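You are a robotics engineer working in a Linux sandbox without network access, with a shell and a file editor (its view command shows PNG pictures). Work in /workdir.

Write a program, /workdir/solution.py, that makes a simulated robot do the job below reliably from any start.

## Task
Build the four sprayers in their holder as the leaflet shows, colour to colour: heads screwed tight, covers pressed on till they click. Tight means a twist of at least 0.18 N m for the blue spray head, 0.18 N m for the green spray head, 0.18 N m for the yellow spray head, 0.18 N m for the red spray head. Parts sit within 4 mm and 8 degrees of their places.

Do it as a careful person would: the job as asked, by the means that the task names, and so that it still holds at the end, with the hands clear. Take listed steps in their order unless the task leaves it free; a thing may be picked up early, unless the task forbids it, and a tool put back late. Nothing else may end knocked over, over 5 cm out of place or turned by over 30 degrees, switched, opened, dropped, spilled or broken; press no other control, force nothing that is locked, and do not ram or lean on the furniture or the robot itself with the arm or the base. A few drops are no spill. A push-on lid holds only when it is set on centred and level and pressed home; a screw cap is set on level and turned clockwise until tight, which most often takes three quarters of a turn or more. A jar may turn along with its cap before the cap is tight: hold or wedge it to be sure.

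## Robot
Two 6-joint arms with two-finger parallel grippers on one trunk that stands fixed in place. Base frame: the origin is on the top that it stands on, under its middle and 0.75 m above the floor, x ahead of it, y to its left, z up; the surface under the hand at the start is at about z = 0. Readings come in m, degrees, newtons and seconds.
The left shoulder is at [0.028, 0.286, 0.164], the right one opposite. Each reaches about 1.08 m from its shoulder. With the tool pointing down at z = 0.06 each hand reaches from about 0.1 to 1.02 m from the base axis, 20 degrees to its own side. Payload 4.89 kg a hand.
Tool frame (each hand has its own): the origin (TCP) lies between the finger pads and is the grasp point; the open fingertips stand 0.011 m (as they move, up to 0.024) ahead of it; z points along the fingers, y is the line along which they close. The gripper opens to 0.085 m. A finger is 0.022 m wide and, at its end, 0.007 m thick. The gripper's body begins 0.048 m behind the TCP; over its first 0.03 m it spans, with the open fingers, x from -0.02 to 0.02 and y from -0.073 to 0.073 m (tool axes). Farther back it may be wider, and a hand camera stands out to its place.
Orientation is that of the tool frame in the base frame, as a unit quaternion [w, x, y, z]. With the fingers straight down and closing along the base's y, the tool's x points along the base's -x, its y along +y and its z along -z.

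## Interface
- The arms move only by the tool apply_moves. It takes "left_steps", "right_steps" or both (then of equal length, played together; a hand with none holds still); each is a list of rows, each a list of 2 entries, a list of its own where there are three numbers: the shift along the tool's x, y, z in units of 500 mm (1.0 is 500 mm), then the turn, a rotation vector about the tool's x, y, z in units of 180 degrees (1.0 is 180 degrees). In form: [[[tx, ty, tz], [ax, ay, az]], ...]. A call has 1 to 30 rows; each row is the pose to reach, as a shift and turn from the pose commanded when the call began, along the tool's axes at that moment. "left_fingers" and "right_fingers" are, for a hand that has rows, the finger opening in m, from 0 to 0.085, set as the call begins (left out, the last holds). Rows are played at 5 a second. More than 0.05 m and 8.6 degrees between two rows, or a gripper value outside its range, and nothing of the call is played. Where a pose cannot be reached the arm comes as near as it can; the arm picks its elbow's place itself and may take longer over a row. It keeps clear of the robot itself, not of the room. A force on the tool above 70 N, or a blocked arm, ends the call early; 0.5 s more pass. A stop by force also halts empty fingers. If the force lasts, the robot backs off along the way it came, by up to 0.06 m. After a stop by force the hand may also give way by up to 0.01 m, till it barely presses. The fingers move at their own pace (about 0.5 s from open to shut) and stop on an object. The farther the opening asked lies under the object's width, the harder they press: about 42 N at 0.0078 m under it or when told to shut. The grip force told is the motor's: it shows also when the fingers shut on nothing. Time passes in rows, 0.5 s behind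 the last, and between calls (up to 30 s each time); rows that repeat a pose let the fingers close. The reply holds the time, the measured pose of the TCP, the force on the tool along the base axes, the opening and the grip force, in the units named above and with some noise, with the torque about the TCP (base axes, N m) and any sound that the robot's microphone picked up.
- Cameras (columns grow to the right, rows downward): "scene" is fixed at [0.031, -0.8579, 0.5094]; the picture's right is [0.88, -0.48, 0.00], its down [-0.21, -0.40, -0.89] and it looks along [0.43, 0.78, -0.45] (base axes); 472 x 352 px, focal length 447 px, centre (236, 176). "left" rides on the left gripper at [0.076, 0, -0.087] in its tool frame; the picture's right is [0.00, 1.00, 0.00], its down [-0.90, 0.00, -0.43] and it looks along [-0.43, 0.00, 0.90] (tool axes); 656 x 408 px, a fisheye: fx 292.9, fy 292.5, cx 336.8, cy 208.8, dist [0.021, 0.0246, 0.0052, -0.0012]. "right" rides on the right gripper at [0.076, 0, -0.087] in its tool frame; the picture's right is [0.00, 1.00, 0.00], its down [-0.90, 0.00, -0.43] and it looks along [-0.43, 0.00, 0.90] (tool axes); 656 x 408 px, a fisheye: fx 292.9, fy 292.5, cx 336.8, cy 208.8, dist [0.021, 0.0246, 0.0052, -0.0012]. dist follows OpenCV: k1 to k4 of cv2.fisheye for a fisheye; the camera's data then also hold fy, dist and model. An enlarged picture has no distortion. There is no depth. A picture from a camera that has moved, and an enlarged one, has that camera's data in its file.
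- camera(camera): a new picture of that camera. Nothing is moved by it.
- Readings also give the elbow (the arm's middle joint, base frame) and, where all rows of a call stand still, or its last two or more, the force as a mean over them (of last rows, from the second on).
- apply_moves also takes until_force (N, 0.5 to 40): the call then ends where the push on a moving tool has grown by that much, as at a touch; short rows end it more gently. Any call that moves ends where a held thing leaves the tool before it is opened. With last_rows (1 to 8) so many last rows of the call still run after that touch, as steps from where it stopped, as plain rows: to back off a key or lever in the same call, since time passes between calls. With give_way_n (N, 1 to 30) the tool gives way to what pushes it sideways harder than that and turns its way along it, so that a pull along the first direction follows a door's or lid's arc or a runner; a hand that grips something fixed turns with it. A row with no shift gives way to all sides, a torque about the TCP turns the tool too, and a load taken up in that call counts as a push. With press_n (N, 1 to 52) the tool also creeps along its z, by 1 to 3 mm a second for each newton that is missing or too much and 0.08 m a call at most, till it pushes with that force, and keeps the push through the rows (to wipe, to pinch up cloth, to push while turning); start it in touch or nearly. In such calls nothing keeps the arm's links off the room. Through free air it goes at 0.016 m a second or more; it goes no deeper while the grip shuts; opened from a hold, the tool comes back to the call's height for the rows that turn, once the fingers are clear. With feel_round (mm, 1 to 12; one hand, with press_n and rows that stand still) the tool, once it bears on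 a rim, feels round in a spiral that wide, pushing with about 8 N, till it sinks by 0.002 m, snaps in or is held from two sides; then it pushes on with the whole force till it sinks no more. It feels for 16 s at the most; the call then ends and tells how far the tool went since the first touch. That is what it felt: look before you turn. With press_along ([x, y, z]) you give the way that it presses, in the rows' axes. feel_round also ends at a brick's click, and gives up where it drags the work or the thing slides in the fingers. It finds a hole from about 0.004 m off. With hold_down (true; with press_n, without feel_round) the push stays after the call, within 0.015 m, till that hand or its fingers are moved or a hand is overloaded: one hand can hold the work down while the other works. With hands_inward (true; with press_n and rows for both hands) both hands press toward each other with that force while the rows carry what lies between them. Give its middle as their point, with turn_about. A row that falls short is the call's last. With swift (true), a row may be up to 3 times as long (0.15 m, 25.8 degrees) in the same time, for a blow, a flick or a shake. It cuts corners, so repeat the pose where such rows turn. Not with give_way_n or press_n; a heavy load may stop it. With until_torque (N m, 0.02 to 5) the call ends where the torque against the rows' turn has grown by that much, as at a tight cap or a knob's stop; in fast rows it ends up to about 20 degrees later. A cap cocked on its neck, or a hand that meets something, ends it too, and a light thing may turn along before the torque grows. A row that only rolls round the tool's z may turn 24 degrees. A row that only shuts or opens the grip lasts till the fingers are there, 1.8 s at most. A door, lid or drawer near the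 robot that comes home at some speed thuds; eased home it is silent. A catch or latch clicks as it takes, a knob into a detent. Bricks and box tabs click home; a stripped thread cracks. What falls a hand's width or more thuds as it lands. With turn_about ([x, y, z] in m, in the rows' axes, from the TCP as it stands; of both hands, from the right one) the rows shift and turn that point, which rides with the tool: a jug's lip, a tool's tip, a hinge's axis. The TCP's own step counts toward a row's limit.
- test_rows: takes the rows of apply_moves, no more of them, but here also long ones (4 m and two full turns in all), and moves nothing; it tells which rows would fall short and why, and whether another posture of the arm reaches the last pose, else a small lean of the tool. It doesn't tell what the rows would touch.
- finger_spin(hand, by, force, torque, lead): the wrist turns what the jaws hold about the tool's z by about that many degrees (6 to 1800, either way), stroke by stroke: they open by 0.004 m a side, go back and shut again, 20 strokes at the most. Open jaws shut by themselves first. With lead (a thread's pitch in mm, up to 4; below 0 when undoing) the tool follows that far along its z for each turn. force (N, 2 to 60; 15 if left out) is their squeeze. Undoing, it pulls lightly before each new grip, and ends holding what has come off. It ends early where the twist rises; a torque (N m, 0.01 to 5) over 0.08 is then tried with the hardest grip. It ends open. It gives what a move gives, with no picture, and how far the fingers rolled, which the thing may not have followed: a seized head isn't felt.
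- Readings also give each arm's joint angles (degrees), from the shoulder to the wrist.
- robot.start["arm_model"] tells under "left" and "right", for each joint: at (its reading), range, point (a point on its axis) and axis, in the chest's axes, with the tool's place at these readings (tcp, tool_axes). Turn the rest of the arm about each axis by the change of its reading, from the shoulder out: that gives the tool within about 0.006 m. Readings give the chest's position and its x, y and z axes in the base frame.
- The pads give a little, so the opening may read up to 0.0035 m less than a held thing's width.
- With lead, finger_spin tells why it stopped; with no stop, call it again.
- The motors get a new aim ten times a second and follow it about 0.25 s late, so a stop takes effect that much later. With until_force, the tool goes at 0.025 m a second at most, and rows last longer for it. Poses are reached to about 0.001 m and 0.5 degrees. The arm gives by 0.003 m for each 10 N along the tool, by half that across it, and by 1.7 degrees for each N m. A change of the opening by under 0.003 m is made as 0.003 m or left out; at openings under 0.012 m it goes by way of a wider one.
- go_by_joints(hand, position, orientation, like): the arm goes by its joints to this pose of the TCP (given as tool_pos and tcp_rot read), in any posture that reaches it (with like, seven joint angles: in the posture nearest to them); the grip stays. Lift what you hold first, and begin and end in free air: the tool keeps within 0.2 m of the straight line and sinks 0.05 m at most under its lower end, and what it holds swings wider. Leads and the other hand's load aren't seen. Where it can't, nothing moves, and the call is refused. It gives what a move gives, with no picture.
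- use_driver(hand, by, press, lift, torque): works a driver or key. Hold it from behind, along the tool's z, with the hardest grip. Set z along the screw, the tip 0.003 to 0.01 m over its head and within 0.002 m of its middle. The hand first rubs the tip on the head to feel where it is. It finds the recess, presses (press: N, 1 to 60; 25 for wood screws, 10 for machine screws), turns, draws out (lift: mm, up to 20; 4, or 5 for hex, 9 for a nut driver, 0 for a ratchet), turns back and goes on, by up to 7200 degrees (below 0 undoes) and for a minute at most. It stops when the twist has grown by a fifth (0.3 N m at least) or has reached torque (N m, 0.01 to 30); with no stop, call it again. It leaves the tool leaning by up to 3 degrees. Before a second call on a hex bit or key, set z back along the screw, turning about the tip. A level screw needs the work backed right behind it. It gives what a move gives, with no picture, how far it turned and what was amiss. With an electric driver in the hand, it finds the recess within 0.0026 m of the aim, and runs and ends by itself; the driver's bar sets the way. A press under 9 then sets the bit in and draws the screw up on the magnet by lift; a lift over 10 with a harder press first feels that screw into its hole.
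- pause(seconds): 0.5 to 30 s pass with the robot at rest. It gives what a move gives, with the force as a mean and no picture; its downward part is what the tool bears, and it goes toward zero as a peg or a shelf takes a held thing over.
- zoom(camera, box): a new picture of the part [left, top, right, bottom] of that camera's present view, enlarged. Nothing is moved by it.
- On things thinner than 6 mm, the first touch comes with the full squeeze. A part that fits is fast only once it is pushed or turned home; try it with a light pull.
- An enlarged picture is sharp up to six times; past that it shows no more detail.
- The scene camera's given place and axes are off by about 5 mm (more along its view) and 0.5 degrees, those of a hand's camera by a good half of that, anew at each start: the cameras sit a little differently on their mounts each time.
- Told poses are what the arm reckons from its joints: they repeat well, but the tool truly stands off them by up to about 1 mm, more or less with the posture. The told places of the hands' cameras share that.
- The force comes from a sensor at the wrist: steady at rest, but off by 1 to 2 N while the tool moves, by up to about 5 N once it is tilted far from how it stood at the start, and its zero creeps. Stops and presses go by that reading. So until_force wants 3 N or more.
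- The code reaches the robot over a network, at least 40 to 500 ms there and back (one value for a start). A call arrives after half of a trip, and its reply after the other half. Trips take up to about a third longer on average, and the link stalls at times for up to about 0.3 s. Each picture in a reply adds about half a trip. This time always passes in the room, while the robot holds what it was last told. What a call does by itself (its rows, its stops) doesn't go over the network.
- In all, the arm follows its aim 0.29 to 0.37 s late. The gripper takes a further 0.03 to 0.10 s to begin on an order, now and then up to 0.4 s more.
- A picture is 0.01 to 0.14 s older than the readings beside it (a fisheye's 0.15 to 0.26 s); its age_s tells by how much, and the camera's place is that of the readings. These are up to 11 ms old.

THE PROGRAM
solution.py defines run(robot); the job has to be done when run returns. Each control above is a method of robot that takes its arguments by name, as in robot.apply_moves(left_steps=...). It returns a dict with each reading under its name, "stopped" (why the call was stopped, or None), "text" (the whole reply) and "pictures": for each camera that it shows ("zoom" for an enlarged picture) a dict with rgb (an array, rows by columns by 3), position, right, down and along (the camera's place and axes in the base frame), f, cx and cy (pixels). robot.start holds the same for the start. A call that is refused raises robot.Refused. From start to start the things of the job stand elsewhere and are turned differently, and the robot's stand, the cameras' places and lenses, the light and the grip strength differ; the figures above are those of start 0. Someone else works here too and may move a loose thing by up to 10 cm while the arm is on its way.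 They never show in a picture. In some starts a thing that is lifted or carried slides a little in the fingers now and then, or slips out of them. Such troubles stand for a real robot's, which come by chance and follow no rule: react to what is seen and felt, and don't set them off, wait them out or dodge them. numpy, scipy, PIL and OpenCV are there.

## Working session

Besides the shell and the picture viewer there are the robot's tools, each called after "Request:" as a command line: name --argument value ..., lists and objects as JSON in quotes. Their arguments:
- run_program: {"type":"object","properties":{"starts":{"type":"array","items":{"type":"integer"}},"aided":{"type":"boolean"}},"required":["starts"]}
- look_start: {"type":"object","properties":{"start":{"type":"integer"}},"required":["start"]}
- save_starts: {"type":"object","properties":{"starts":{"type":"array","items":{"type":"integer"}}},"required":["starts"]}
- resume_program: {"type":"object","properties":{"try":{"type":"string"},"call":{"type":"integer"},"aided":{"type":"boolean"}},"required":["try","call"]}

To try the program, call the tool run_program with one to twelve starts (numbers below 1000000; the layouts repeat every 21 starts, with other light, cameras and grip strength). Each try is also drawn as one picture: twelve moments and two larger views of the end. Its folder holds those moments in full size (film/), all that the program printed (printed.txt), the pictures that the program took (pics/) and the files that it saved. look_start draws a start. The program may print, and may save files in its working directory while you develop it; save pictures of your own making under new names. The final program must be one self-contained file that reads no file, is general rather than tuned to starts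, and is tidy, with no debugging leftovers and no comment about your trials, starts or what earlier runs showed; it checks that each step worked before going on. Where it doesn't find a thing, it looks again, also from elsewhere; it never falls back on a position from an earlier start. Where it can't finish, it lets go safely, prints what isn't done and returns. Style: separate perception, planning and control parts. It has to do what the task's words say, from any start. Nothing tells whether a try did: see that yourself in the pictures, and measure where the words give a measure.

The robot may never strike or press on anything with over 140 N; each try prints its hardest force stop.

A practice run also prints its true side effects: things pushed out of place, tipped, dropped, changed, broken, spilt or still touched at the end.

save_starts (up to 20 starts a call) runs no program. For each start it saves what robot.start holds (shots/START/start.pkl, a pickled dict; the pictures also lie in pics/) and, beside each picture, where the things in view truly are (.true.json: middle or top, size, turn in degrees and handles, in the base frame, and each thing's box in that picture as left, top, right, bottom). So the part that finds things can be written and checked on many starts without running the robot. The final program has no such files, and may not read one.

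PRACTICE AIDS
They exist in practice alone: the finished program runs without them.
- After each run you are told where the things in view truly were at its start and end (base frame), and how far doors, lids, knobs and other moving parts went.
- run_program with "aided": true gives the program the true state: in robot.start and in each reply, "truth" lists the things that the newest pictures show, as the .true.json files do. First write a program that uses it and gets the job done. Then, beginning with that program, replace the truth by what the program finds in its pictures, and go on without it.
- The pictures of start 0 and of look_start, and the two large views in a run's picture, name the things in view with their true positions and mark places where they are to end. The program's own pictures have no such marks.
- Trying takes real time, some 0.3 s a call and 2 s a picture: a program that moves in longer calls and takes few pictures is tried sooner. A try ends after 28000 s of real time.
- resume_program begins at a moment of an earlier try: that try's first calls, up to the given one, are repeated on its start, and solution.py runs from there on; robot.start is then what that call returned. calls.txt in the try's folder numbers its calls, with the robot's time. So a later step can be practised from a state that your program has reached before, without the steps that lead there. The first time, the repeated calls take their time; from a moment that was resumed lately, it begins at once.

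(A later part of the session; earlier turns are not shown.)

```bash
cd /workdir && ls && wc -l src/*.py && cat src/h_control.py src/i_cell.py
```

```text
build.py
dev.py
ev.py
exp
kin0.py
m_holder.py
pics
pl.py
runs
rv.py
shots
solution.py
src
start0
sub.py
t.py
tmp
tools.py
   105 src/a_geometry.py
   131 src/b_shapes.py
   234 src/c_models.py
   221 src/d_vision.py
   101 src/e_fit.py
   337 src/f_world.py
   189 src/g1_planning.py
   231 src/g2_transfer.py
   148 src/h_control.py
   135 src/i_cell.py
   294 src/j_job.py
  2126 total


# ======================================================================
# Control
# ======================================================================

class Trouble(Exception):
    """A step did not go as planned."""


class Link:
    """The robot, with its latest readings."""

    def __init__(self, robot):
        self.robot, self.readings = robot, dict(robot.start)
        self.sounds = ""

    def call(self, control, **arguments):
        try:
            reply = getattr(self.robot, control)(**arguments)
        except self.robot.Refused as refusal:
            raise Trouble(f"{control} was refused: {refusal}") from None
        self.readings.update(reply)
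        self.sounds += str(reply.get("heard", ""))
        return reply


class Arm:
    """Moves one arm through given tool poses and takes pictures with its camera."""

    CAMERA = shift(0.076, 0, -0.087) @ turn(Y, -25.5) @ turn(Z, 90)
    FOCAL, MIDDLE, SIZE = 293, np.array([336, 208]), np.array([656, 408])

    def __init__(self, link, side):
        self.link, self.side = link, side
        self.linkage, self.lens = Linkage(side, link.readings), Lens()
        self.load = None   # the part in the fingers
        self.grip = None   # how it is held
        self.aim = self.pose   # the pose last commanded; the measured one scatters round it

    def reading(self, name):
        return np.array(self.link.readings[f"{self.side}_{name}"], float)

    @property
    def pose(self):
        pose = shift(*self.reading("tool_pos"))
        pose[:3, :3] = Rotation.from_quat(np.roll(self.reading("tcp_rot"), -1)).as_matrix()
        return pose

    @property
    def joints(self):
        return np.delete(self.reading("joint angles"), 2)

    @property
    def opening(self):
        return float(np.clip(self.reading("gripper_width"), 0, 0.085))

    @property
    def hand(self):
        if self.load is None:
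            return hand_with(self.opening)
        return hand_with(self.opening, self.load.kind, inverse(self.grip.tool))

    def pinches(self, width):
        """Whether the fingers press on something of about this width."""
        return self.reading("grasp_force") > 10 and -5.5 * MM < self.opening - width < 3.5 * MM

    @property
    def spheres(self):
        return self.linkage.all_spheres(self.joints, round(self.opening, 3))

    def play(self, poses, fingers=None, **options):
        """Goes through the poses, one a row, and tells why the robot stopped early, or None."""
        poses = list(poses)
        while poses:
            steps = []
            while poses and len(steps) < 30 and separation(self.aim, poses[0])[1] < 170:
                end = squared(poses.pop(0))
                steps.append(inverse(self.aim) @ end)
            arguments = {f"{self.side}_steps": [[(s[:3, 3] / 0.5).tolist(), (rotation_vector(s) / 180).tolist()] for s in steps]}
            if fingers is not None:
                arguments[f"{self.side}_fingers"] = float(fingers)
            stopped = self.link.call("apply_moves", **arguments, **options)["stopped"]
            self.aim = self.pose if stopped else end
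            self._follow_load()
            if stopped:
                return stopped
        return None

    def _follow_load(self):
        part = self.load
        if part is None:
            return
        part.pose = self.aim @ inverse(self.grip.tool)
        if not self.pinches(self.grip.width):
            self.grip = self.grip._replace(width=self.opening)
            if self.opening < 4 * MM:
                self.load = None
                part.forget()
            raise Trouble(f"the {part} has slipped")

    def move(self, poses, fingers=None):
        """Goes through the poses in free air."""
        stopped = self.play(poses, fingers)
        distance, angle = separation(self.pose, poses[-1])
        self.aim = between(self.aim, self.pose, 0.3 if distance < 3 * MM and angle < 1.5 else 1)
        if stopped or distance > 0.012 or angle > 4:
            raise Trouble(f"the {self.side} arm did not arrive: {stopped or 'it fell short'}")

    def line(self, target):
        self.move(straight(self.aim, target, 0.035))

    def hop(self, target):
        """Goes to a pose nearby: first up, then across, then down."""
        height = max(self.aim[2, 3], target[2, 3])
        corners = [self.aim, *(shift(z=height - pose[2, 3]) @ pose for pose in (self.aim, target)), target]
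        self.move([pose for a, b in zip(corners, corners[1:]) for pose in straight(a, b, 0.035)])

    def feel(self, poses, force=4):
        """Goes slowly down through the poses. True if something was touched on the way."""
        touched = bool(self.play(poses, until_force=force))
        if touched:
            nearest = min(poses, key=lambda pose: separation(pose, self.pose)[0])
            self.aim = shift(z=self.pose[2, 3] - nearest[2, 3]) @ nearest
            self._follow_load()
        return touched

    def feel_to(self, target, force=4, step=4.5 * MM):
        return self.feel(straight(self.aim, target, step), force)

    def set_fingers(self, opening):
        self.play([self.aim], opening)
        for _ in range(3):
            if abs(self.opening - opening) > 3 * MM and (opening > self.opening or self.reading("grasp_force") < 20):
                self.play([self.aim] * 2, opening)

    def pixels(self, points):
        """Roughly where points show in the camera's picture."""
        local = carry(inverse(self.pose @ self.CAMERA), np.reshape(points, (-1, 3)))
        return self.MIDDLE + self.FOCAL * np.arctan2(np.hypot(*local.T[:2]), local[:, 2])[:, None] * unit(local[:, :2])

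    def zoom_box(self, points, field):
        """The box of the camera's picture that shows some points and at least a field of view."""
        pixels = np.clip(self.pixels(points), 0, self.SIZE)
        width = np.clip(np.ptp(pixels, axis=0).max() + 30, self.FOCAL * np.radians(field), 380)
        half = width / 2 * self.SIZE / self.SIZE[0]
        middle = np.clip((pixels.min(0) + pixels.max(0)) / 2, half + 1, self.SIZE - half - 1)
        return [*(middle - half).tolist(), *(middle + half).tolist()]


class Cell:
    """Both arms at their table: moves them clear of everything, and keeps the world up to date."""

    # Where the right hand looks from for a view of the whole table: x, y, heading and lean.
    SURVEY = ((0.44, -0.08, 90, 0), (0.45, -0.32, 0, 0), (0.38, -0.24, -90, -8), (0.36, -0.27, -155, -12))

    def __init__(self, robot):
        self.link = Link(robot)
        self.arms = [Arm(self.link, side) for side in ("right", "left")]
        self.linkages = [arm.linkage for arm in self.arms]
        feet = [Box(shift(*linkage.column[:2], 0.02), np.array([0.078, 0.078, 0.02]), 0.078) for linkage in self.linkages]
        self.world = World(feet + boxes_round([(*robot.start["pictures"]["scene"]["position"], 0.12)]))
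        left = self.arms[1].spheres
        self.world.wall = max(self.world.wall, (left[:, 1] + left[:, 3]).max())
        self.unseen = [block((0.2, 2), (-0.33, 0.33), (0, 0.16))]

    def arm_of(self, linkage):
        return self.arms[self.linkages.index(linkage)]

    def other(self, arm):
        return self.arms[arm is self.arms[0]]

    def space(self, arm, without=(), alone=False):
        """Where an arm can be; alone, as if the other one were out of its way."""
        other = self.other(arm)
        boxes = boxes_round([other.linkage.column]) if alone else boxes_round(other.spheres, 0.015)
        return Space(arm.linkage, scenery(self.world, (arm.load, *without)) + self.unseen + boxes)

    def make_room(self, arm, postures):
        """Takes the other arm out of the way of an arm that is to pass through some postures."""
        other = self.other(arm)
        postures = [arm.joints, *(joints for joints in postures if np.isfinite(joints[0]))]
        swept = np.concatenate([arm.linkage.all_spheres(np.linspace(a, b, int(np.abs(a - b).max() / 12) + 2), 0.085)[:, ::2]
                                for a, b in zip(postures, postures[1:] + postures[-1:])]).reshape(-1, 4)
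        now = sphere_gap(other.spheres, swept)
        if now > 0.07:
            return
        space = self.space(other)
        rests = RESTS + [0, 0, 0, 0, 0, np.clip(other.joints[5], -90, 90)]
        rests = rests[space.gaps(rests, other.hand) > TRAVEL_GAP]
        gaps = np.array([sphere_gap(other.linkage.all_spheres(rest, 0.085), swept) for rest in rests])
        costs = np.abs(rests - other.joints).max(1) / 1500 - np.minimum(gaps, 0.16)
        for k in np.argsort(costs)[:6]:
            if gaps[k] > now + 0.01 and (route := space.route(other.joints, rests[k], other.hand)):
                return other.move(tool_path(other.linkage, route))

    def travel(self, arm, pose, fingers=None, then=()):
        """Takes the tool to a pose through free air; then lists poses that it will go to afterwards."""
        joints = arm.linkage.solve(pose)
        if not np.isfinite(joints[0]):
            raise Trouble(f"the {arm.side} arm cannot reach that far")
        self.make_room(arm, arm.linkage.solve([pose, *then]))
        hand = arm.hand if fingers is None else np.concatenate([arm.hand, hand_with(fingers)])
        space = self.space(arm)
        route = space.gaps(joints[None], hand)[0] > -2 * MM and space.route(arm.joints, joints, hand)
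        if not route:
            raise Trouble(f"the {arm.side} arm finds no free way")
        arm.move(tool_path(arm.linkage, route), fingers)

    def rise(self, arm, height, without=()):
        """Draws the hand straight up until all of it and its load is above a height, or as far as there is room."""
        spheres = carry_spheres(arm.aim, arm.hand)
        needed = height - (spheres[:, 2] - spheres[:, 3]).min()
        if needed > 2 * MM:
            arm.line(self.space(arm, without).reach(arm.aim, needed * Z, hand_with(arm.opening)))

    def look(self, arm, points, field=40):
        picture = self.link.call("zoom", camera=arm.side, box=arm.zoom_box(points, field))["pictures"]["zoom"]
        return View(picture, arm.lens, np.concatenate([each.spheres for each in self.arms]))

    def sweep(self, arm, offset=np.eye(4)):
        """Views of an arm's half of the table."""
        sign, views = arm.linkage.mirror[1], []
        for x, y, yaw, lean in self.SURVEY:
            pose = pointing_down(x, y * sign, 0.42, yaw * sign) @ turn(Y, lean) @ offset
            if self.space(arm, alone=True).along(pose[None], arm.hand) > 0.01:
                self.travel(arm, pose)
                views += [self.look(arm, carry(arm.pose, (0.02, side, 0.45)), 58) for side in (-0.27, 0.27)]
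        return views

    def survey(self):
        """Finds the holder, learns the cameras from it, and finds everything else."""
        world, seen = self.world, []
        for arm in self.arms:
            arm.line(shift(z=max(0.45 - arm.pose[2, 3], 0)) @ arm.pose)
        for arm in self.arms:
            views = self.sweep(arm)
            arm.lens.table = table_colour(views)
            for offset in shift(), shift(0.04, 0.04, 0.05), shift(-0.04, -0.04, -0.04):
                if world.holder.pose is None:
                    views += self.sweep(arm, offset) if offset[:3, 3].any() else []
                    world.holder.pose = spot_holder(views)
            if world.holder.pose is None:
                raise Trouble("the holder is nowhere to be seen")
            calibrate(arm.lens, views, world.holder)
            middle = carry(world.holder.pose, (-0.05, 0, 0.23))
            for yaw in -90, 90:
                self.travel(arm, pointing_down(*middle, yaw * arm.linkage.mirror[1]) @ shift(-0.04))
                views.append(self.look(arm, carry(world.holder.pose, (-0.05, -0.03, 0.04)), 66))
            if calibrate(arm.lens, views, world.holder) < 0.4:
                raise Trouble("the holder does not look as it should")
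            seen += views
        world.find_leaflet(seen)
        world.find_wall(seen)
        world.detect(seen, world.missing)
        self.unseen = []
        self.search_table(world.missing)

    def search(self, part):
        """Looks for a part that has gone missing: round where it last was, then over the whole table."""
        world, point, views = self.world, part.centre * [1, 1, 0], []
        for _ in range(4):
            linkage, joints = plan_vantage(world, self.linkages, point, [view.pose[:3, 3] for view in views])
            if linkage:
                self.travel(self.arm_of(linkage), linkage.pose(joints))
                views.append(self.look(self.arm_of(linkage), point + 0.04 * Z, 62))
            if len(views) > 1:
                world.find_on_seat(part, views)
                world.review(views, point, 0.2)
                world.detect(views, world.missing)
            if part.pose is not None:
                return
        self.search_table([part], views)
        part.last_pose = None

    def search_table(self, things, views=()):
        """Looks over the whole table, from more than one place, until some things are found."""
        world, views = self.world, list(views)
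        for offset, arm in itertools.product((shift(0.03, -0.05, 0.04), shift(-0.05, 0.05, -0.03)), self.arms):
            if any(thing.pose is None for thing in things):
                views += self.sweep(arm, offset)
                world.review(views, world.holder.centre, 2)
                world.detect(views, world.missing)
```

```bash
cd /workdir && cat src/j_job.py && cat exp/debug.py
```

```text
class Screwing:
    """Screws the head in an arm's hand tight, from where it rests on the thread."""

    WINDING = 635           # about how far a head turns until it is tight
    BRISK = 560             # the part of that which needs no care
    LEAD = 6 * MM / 630     # how far it sinks for each degree
    PRELOAD = 1.7 * MM      # the hand aims this far below where it is, so that it presses lightly
    TIGHT = 0.42            # N m; well over what is asked, since the reading scatters

    def __init__(self, arm, opening):
        self.arm, self.opening = arm, opening
        self.axis = shift(*arm.load.pose[:2, 3])
        self.top, self.idle, self.turned = arm.pose[2, 3], arm.reading("ft_torque")[2], 0.0

    @property
    def progress(self):
        """How far the head has gone along its thread; turning counts only while it sinks."""
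        return min(self.turned, (self.top - self.arm.pose[2, 3] + 1.2 * MM) / self.LEAD)

    def round_axis(self, angle, pose):
        return self.axis @ turn(Z, angle) @ inverse(self.axis) @ pose

    def level_with_tool(self, depth=0.0):
        return shift(z=self.arm.pose[2, 3] - depth - self.arm.aim[2, 3]) @ self.arm.aim

    def wind(self, angle, step, **options):
        """Turns clockwise. True if the twist ended that early."""
        before = self.level_with_tool(self.PRELOAD)
        angles = np.linspace(0, angle, int(np.ceil(angle / step - 1e-6)) + 1)[1:]
        stopped = self.arm.play([shift(z=-self.LEAD * a) @ self.round_axis(-a, before) for a in angles], **options)
        self.turned -= heading(self.arm.aim @ inverse(before))
        return bool(stopped)

    def regrip(self):
        """Lets go, winds the wrist back by half a turn above the head, and takes the head again."""
        arm, head, low = self.arm, self.arm.load, self.level_with_tool()
        high, target = shift(z=0.036) @ low, self.round_axis(180, low)
        arm.load = None
        arm.play([low])
        arm.set_fingers(self.opening)
        arm.move([high, *(self.round_axis(angle, high) for angle in np.linspace(0, 180, 24))])
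        arm.feel_to(target)
        if separation(arm.pose, target)[0] > 3 * MM:
            raise Trouble(f"the fingers met something on their way to the {head}")
        arm.set_fingers(0)
        arm.load, arm.grip = head, arm.grip._replace(tool=inverse(head.pose) @ arm.aim)

    def run(self):
        wary = 0
        for _ in range(90):
            room, twist = winding_room(self.arm.linkage, self.arm.joints), self.arm.reading("ft_torque")[2] - self.idle
            left = self.BRISK - self.progress
            if twist > self.TIGHT and left < 100:
                return
            if self.turned > 2 * self.WINDING:
                break
            if twist > self.TIGHT or room < (5 if wary else 25):
                self.regrip()
            elif wary or twist > 0.13:
                self.wind(0.8, 0.8)
                wary = max(wary - 1, 0)
            elif left > 10:
                wary = 4 * self.wind(min(room, left, 165), 8, until_torque=0.3)
            else:
                wary = 4 * self.wind(24, 0.8, until_torque=0.1)
        raise Trouble(f"the {self.arm.load} does not get tight")


class Builder:
    """Puts the sprayers together, step by step as the leaflet shows."""

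    CLEAR_HEIGHT = 0.175   # above this, nothing that lies or stands about is in the way
    PATIENCE = 55          # how many times in all a part is taken or tried

    def __init__(self, cell):
        self.cell, self.world = cell, cell.world
        self.colours = list(COLOURS[::-1])   # the sprayers that can still be finished

    def build(self):
        self.cell.survey()
        for _ in range(self.PATIENCE):
            kind = next((kind for kind in STEPS if self.pending(kind)), None)
            if kind is None:
                return
            try:
                self.advance(kind)
            except Trouble as trouble:
                print(f"Setback: {trouble}.")
                self.recover()

    def pending(self, kind):
        return [colour for colour in self.colours if not self.world.fitted(kind, colour)]

    def give_up(self, colours, reason):
        print(f"Leaving the {' and the '.join(colours)} sprayer: {reason}.")
        self.colours = [colour for colour in self.colours if colour not in colours]

    def seats(self, kind, colour):
        seat = self.world.seat(kind, colour)
        return twins(kind, seat @ turn(Z, Screwing.WINDING) if kind is HEAD else seat)

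    def advance(self, kind):
        """Fits one more part of a kind, or else does something that makes that possible."""
        cell, world, linkages = self.cell, self.world, self.cell.linkages
        for part in world.missing:
            if part.last_pose is not None:
                return cell.search(part)
        parts = [(part, colour) for colour in self.pending(kind) for part in world.parts
                 if part.kind is kind and not part.fitted and (kind is TUBE or part.colour == colour)]
        wanted = [(part, colour) for part, colour in parts if part.pose is not None]
        for part, colour in wanted:
            if transfer := plan_transfer(world, linkages, part, self.seats(kind, colour), True):
                return self.mount(self.pick(transfer), transfer, colour)
        for part, colour in wanted:
            if transfer := plan_detour(world, linkages, part, self.seats(kind, colour)) or plan_clearing(world, linkages, part):
                return self.set_down(self.pick(transfer), transfer)
        if wanted:
            return self.give_up(self.pending(kind), f"no hand can get at its {kind.name}")
        cell.search_table([part for part, _ in parts])
        if all(part.pose is None for part, _ in parts):
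            self.give_up(self.pending(kind), f"its {kind.name} is nowhere to be seen")

    def pick(self, transfer):
        """Takes a part as planned, looking again on the way. Returns the arm that holds it."""
        cell, part, grip = self.cell, transfer.part, transfer.grip
        arm = cell.arm_of(transfer.linkage)
        if arm.load:
            raise Trouble(f"the {arm.side} hand is not free")
        pose, end = part.pose @ grip.tool, transfer.goal @ grip.tool
        above = shift(*way_out(part, pose)) @ pose
        afar = cell.space(arm, (part,), alone=True).reach(above, pose[:3, 3] - 0.16 * pose[:3, 2] - above[:3, 3],
                                                          hand_with(transfer.opening), 0.012)
        if afar[2, 3] > above[2, 3] + 0.04 and above[2, 3] < self.CLEAR_HEIGHT:
            cell.travel(arm, afar, transfer.opening, then=[pose, shift(z=0.08) @ end, end])
            self.check_on(arm, part, 58)
            pose = part.pose @ grip.tool
            arm.line(shift(*way_out(part, pose)) @ pose)
        else:
            cell.travel(arm, above, transfer.opening, then=[pose, shift(z=0.08) @ end, end])
        self.check_on(arm, part, 50)
        pose, way = part.pose @ grip.tool, way_out(part, part.pose @ grip.tool)
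        if cell.space(arm, (part,)).along(run_of(pose, way), hand_with(transfer.opening), -FAR) < -0.5 * MM:
            raise Trouble(f"the way to the {part} is no longer free")
        arm.line(shift(*way) @ pose)
        arm.feel_to(pose, 5)
        if separation(arm.pose, pose)[0] > 2.5 * MM:
            part.forget()
            raise Trouble(f"the fingers met something on their way to the {part}")
        arm.set_fingers(0)
        if not arm.pinches(grip.width):
            part.forget()
            arm.set_fingers(transfer.opening)
            raise Trouble(f"the fingers did not close on the {part} as they should")
        arm.load, arm.grip = part, grip
        cell.rise(arm, self.CLEAR_HEIGHT)
        return arm

    def check_on(self, arm, part, field):
        """Makes sure that a part and its neighbours still are where they were seen."""
        self.world.review([self.cell.look(arm, part.centre, field)], part.centre, 0.13)
        if part.pose is None:
            raise Trouble(f"the {part} is no longer where it was")

    def look_at_load(self, arm):
        """Corrects how the part in the hand is held. False if it does not show as it should."""
        part, tool = arm.load, arm.pose
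        part.pose = tool @ inverse(arm.grip.tool)
        pose = fit_in_hand(part, tool, self.cell.look(arm, part.corners, 34))
        if pose is not None:
            part.pose, arm.grip = pose, arm.grip._replace(tool=inverse(pose) @ tool)
        return pose is not None

    def let_go(self, arm, pose, opening):
        """Leaves the part in the hand at a pose, and draws the hand up."""
        part, arm.load = arm.load, None
        part.pose = pose
        arm.set_fingers(opening)
        self.cell.rise(arm, max(self.CLEAR_HEIGHT, part.corners[:, 2].max() + 0.035), without=(part,))

    def set_down(self, arm, transfer):
        """Lays the part in the hand on a free spot."""
        part = arm.load
        self.cell.travel(arm, shift(z=LIFT) @ transfer.goal @ arm.grip.tool)
        sure = self.look_at_load(arm)
        pose = transfer.goal @ arm.grip.tool
        if sure:
            arm.hop(shift(z=0.025) @ pose)
            arm.feel_to(shift(z=6 * MM) @ pose, 3)
        if not sure or arm.pose[2, 3] - pose[2, 3] < 8 * MM:
            arm.feel_to(shift(z=-6 * MM) @ pose, 3, 2 * MM)
        sure &= abs(arm.pose[2, 3] - pose[2, 3]) < 5 * MM
        self.let_go(arm, transfer.goal, transfer.release)
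        if not sure:
            part.forget()

    def aim(self, arm, goal, colour):
        """Looks at the part in the hand and at what it goes onto. Returns its seat as those pictures have it."""
        cell, part, kind = self.cell, arm.load, arm.load.kind
        above = shift(z=kind.rise) @ goal @ arm.grip.tool
        aside = shift(*-0.07 * unit(above[:3, 0] * [1, 1, 0]) + 0.02 * Z) @ above
        way = np.array([above, between(above, aside, 0.5), aside])
        if kind in (BOTTLE, TUBE) or cell.space(arm, alone=True).along(way, arm.hand) < 5 * MM:
            aside = above
        cell.travel(arm, aside, then=[goal @ arm.grip.tool])
        if not self.look_at_load(arm):
            raise Trouble(f"the {part} is not held as it was taken")
        if kind not in (HEAD, COVER):
            return goal
        base = self.world.fitted(TUBE if kind is HEAD else HEAD, colour)
        view = cell.look(arm, carry(base.pose, marked_point(base.kind)), 30)
        if self.world.refit(base, [view], ON_SEAT, (4, 2, 1)) is False and kind is HEAD:
            base.forget()
            raise Trouble(f"the {base} is not in its place")
        if kind is COVER:
            return nearest_twin(COVER, self.world.seat(COVER, colour), goal)
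        return shift(*base.pose[:2, 3] - goal[:2, 3]) @ goal

    def lower(self, arm, seat, rings):
        """Lowers the part in the hand onto its seat, trying round it where it catches. True if it got there."""
        part, kind = arm.load, arm.load.kind
        slack = 7 * MM if kind is COVER else kind.bears + min((kind.entry - kind.bears) / 2, 0.012)
        for offset in probes(kind, arm.aim, rings):
            poses = [pose @ arm.grip.tool for pose in way_in(kind, seat, offset)]
            arm.hop(poses[0])
            if not arm.feel(poses[1:]):
                break
            if part.pose[2, 3] - seat[2, 3] < slack and (kind is not COVER or self.click(arm)):
                return True
        arm.line(shift(z=seat[2, 3] + kind.rise - part.pose[2, 3]) @ arm.aim)
        return False

    def click(self, arm):
        """Presses the cover in the hand down. True if it clicks."""
        for force in 26, 34:
            arm.feel_to(shift(z=-0.025) @ arm.aim, force, MM)
            if "snap" in self.cell.link.sounds or "click" in self.cell.link.sounds:
                return True
        return False

    def mount(self, arm, transfer, colour):
        """Fits the part in the hand onto the sprayer of a colour, and checks that it is there."""
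        part, kind = arm.load, arm.load.kind
        self.cell.link.sounds = ""
        for rings in 1, 2, 3:
            seat = self.aim(arm, transfer.goal, colour)
            if self.lower(arm, seat, rings):
                break
        else:
            raise Trouble(f"the {part} does not go onto its seat")
        part.fitted, part.colour = True, colour
        if kind is HEAD:
            seat = self.screw(arm, seat, transfer.release)
        self.let_go(arm, seat, transfer.release)
        seen = self.world.refit(part, [self.cell.look(arm, part.corners)], ON_SEAT, (4, 2, 1))
        if not kind.bears:
            distance, part.pose = misfit(kind, part.pose, seat)[0], seat
            if seen is False or distance > 4 * MM:
                part.forget()
                raise Trouble(f"the {part} does not sit as it should")

    def screw(self, arm, start, opening):
        """Screws the head in the hand tight and returns its pose. One that is on its thread is never lifted again."""
        head, screwing = arm.load, Screwing(arm, opening)
        try:
            screwing.run()
        except Trouble as trouble:
            self.give_up([head.colour], trouble)
            arm.load, head.fitted = head, False
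        return start @ turn(Z, -screwing.turned)

    def recover(self):
        """Brings both hands, empty, up into free air."""
        for arm in self.cell.arms:
            for _ in range(3):
                try:
                    self.cell.rise(arm, self.CLEAR_HEIGHT + 0.03)
                    if arm.load and (transfer := plan_release(self.world, arm.linkage, arm.load, arm.grip)):
                        self.set_down(arm, transfer)
                    break
                except Trouble as trouble:
                    print(f"While clearing the {arm.side} hand: {trouble}.")


def run(robot):
    builder = Builder(Cell(robot))
    try:
        builder.build()
    except Trouble as trouble:
        print(f"Stopped: {trouble}.")
    builder.recover()
    undone = [f"{colour} {kind.name}" for kind in STEPS for colour in COLOURS if not builder.world.fitted(kind, colour)]
    print("Not fitted: " + ", ".join(undone) + "." if undone else "All four sprayers are built.")
# ---- development hooks (not part of the program)
import pickle as _pk, time as _tm, traceback as _tb
_LOG=open('log.txt','w');_S={'n':0,'cell':None,'truth':{},'views':[]}
def _log(*a): print(*a,file=_LOG,flush=True)
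def _f(v,k=1000,d=1): return '['+' '.join('%.*f'%(d,x*k) for x in np.ravel(v))+']'
_call=Link.call
class _Cut(BaseException): pass
def _c(self,control,**kw):
    if _S['n']>globals().get('MAXCALLS',1100) or _tm.process_time()>globals().get('MAXCPU',600): raise _Cut()
    r=_call(self,control,**kw);_S['n']+=1;_S['fresh']=r.get('truth',[])
    if control!='zoom':
        s='left' if 'left_steps' in kw else 'right' if 'right_steps' in kw else _S.get('side','left');_S['side']=s;R=self.readings
        q=Rotation.from_quat(np.roll(R[s+'_tcp_rot'],-1)).as_matrix()
        _log('  #%d t%.0f'%(_S['n'],R['time_s']),s[0],len(kw.get(s+'_steps',[])),' '.join('%s=%.3g'%(k.split('_')[-1],v) for k,v in kw.items() if 'steps' not in k),_f(R[s+'_tool_pos']),'yaw %.1f'%np.degrees(np.arctan2(-q[0,1],q[1,1])),'F',_f(R[s+'_force'],1),'Tz %.2f'%R[s+'_ft_torque'][2],'w %.1f %.0f'%(R[s+'_gripper_width']*1000,R[s+'_grasp_force']),'q %.0f'%R[s+'_joint angles'][6],(r['stopped'] or '').split(';')[0].replace('stopped in ','').replace('the force on the tool changed by as much as was asked','touch')[:120],r.get('heard',''),' '.join('NOTE '+l[:200] for l in r['text'].split('\n') if not l.startswith(('left','right','chest','time_s','stopped','heard','truth','head pan'))))
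    else: _log('  #%d zoom'%_S['n'],kw['camera'])
    return r
Link.call=_c
_mv=Arm.move
def _m(self,poses,fingers=None):
    _mv(self,poses,fingers);d,a=separation(self.pose,poses[-1])
    if d>0.0018 or a>1: _log('     off by',_f(self.pose[:3,3]-poses[-1][:3,3]),'%.1f deg'%a)
Arm.move=_m
def _true(thing,pose):
    c=carry(pose,thing.kind.shape.centre)
    x=[t for t in _S.get('fresh',[]) if t['name'].split()[-1]==thing.kind.name.split()[-1] and (thing.kind is TUBE or t['name'].startswith(thing.colour))]
    if not x: return ''
    t=min(x,key=lambda t:np.linalg.norm(c-t['centre']))
    return 'ERR %s yaw %.1f tilt %.1f/%d'%(_f(c-t['centre']),wrapped(heading(pose)-t['yaw'],thing.kind.period) if thing.kind.period else 0,angle_between(pose[:3,2],Z),t['tilt'])
_fit=fit;_S['quiet']=0
def fit(thing,pose,views,others,pivot,spread,reaches):
    r=_fit(thing,pose,views,others,pivot,spread,reaches)
    if not _S['quiet']:
        m=shift(*marked_point(thing.kind));d=inverse(pivot)@r.pose@inverse(pose)@pivot
        _log('     fit',thing,'%d/%d'%(r.agreed.sum(),r.expected.sum()),'moved',_f(d[:3,3]),_f(rotation_vector(d),1),_true(thing,r.pose))
        _S['fits'].append((_S['n'],thing.kind.name,thing.colour,pose,r.pose,pivot,spread,reaches,[(o.kind.name,o.colour,o.pose) for o in others if o is not thing and o.pose is not None]))
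    return r
_S['fits']=[]
_det=World.detect
def _d(self,views,wanted):
    _S['quiet']+=1;wanted=list(wanted);_det(self,views,wanted);_S['quiet']-=1
    _log('   detect',len(views),'views:',', '.join('%s %s'%(t,'MISSING' if t.pose is None else _f(t.centre,d=0)+' t%.0f'%angle_between(t.pose[:3,2],Z)) for t in wanted))
World.detect=_d
_look=Cell.look
def _l(self,arm,points,field=40):
    v=_look(self,arm,points,field)
    _S['views'].append((_S['n'],arm.side,v.told,v.focal,v.middle,np.concatenate([a.spheres for a in self.arms]).astype(np.float32),cv2.imencode('.png',v.rgb[:,:,::-1])[1] if _KEEP else None,arm.pose))
    return v
_KEEP=False
Cell.look=_l
def _state(b):
    w=b.world;return dict(n=_S['n'],scene=w.fixtures[-1].pose[:3,3],wall=w.wall,things=[(t.pose,t.colour,t.fitted,t.last_pose) for t in (w.holder,w.rack,w.stand,w.leaflet,*w.parts)],lens=[(a.lens.correction,a.lens.table) for a in b.cell.arms])
_S['states']=[]
def _dump(): _pk.dump({k:_S[k] for k in('states','fits','views')},open('debug.pkl','wb'))
_adv=Builder.advance
def _a(self,kind):
    _S['states'].append(_state(self));_log('== advance',kind.name,self.pending(kind),'after call',_S['n'],'cpu %.0f'%_tm.process_time())
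    try: return _adv(self,kind)
    except Trouble as t: _log('!! TROUBLE',t);raise
Builder.advance=_a
_pick=Builder.pick
def _p(self,T):
    _log('-- pick',T.part,_f(T.part.centre,d=0),T.linkage.side,'cost %.1f slant %.0f w %.0f open %.0f release %.0f'%(T.cost,slant_of(T.part.pose@T.grip.tool),T.grip.width*1000,T.opening*1000,T.release*1000),'to',_f(T.goal[:3,3]))
    return _pick(self,T)
Builder.pick=_p
_screw=Builder.screw
def _sc(self,arm,start,opening):
    p=_screw(self,arm,start,opening);_log('-- screwed',arm.load,'heading %.1f'%heading(p),'Tz %.2f'%arm.reading('ft_torque')[2]);return p
Builder.screw=_sc
_low=Builder.lower
def _lo(self,arm,seat,rings):
    n=_S['n'];part=arm.load;ok=_low(self,arm,seat,rings)
    _log('-- lowered',part,ok,'calls',_S['n']-n,'at',_f(part.pose[:3,3]-seat[:3,3]),'seat',_f(seat[:3,3]-self.world.seat(part.kind,min(COLOURS,key=lambda c:np.linalg.norm((self.world.seat(RING,c)-seat)[:2,3])))[:3,3]));return ok
Builder.lower=_lo
_fih=fit_in_hand
def fit_in_hand(part,tool,view):
    p0=part.pose;p=_fih(part,tool,view);pv=tool@shift(z=0.018)
    if p is not None: d=inverse(pv)@p@inverse(p0)@pv;_log('     inhand',part,_f(d[:3,3]),_f(rotation_vector(d),1),'close %.2f'%closeness(part,p,view))
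    return p
_gu=Builder.give_up
def _g(self,colours,reason): _log('!! GIVE UP',colours,reason);_gu(self,colours,reason)
Builder.give_up=_g
_run=run
def run(robot):
    if 'STATE' in globals():
        st=_pk.loads(STATE);_S['n']=st['n']
        robot.start['pictures']['scene']={'position':st['scene']}
        def sv(self):
            w=self.world;w.wall=st['wall'];self.unseen=[]
            for t,x in zip((w.holder,w.rack,w.stand,w.leaflet,*w.parts),st['things']): t.pose,t.colour,t.fitted,t.last_pose=x
            for a,x in zip(self.arms,st['lens']): a.lens.correction,a.lens.table=x
        Cell.survey=sv
    try: _run(robot)
    except _Cut: _log('!! CUT');print('CUT')
    except Exception: _log(_tb.format_exc());print(_tb.format_exc()[-700:])
    finally: _dump();print('calls',_S['n'],'cpu %.0f'%_tm.process_time())
```

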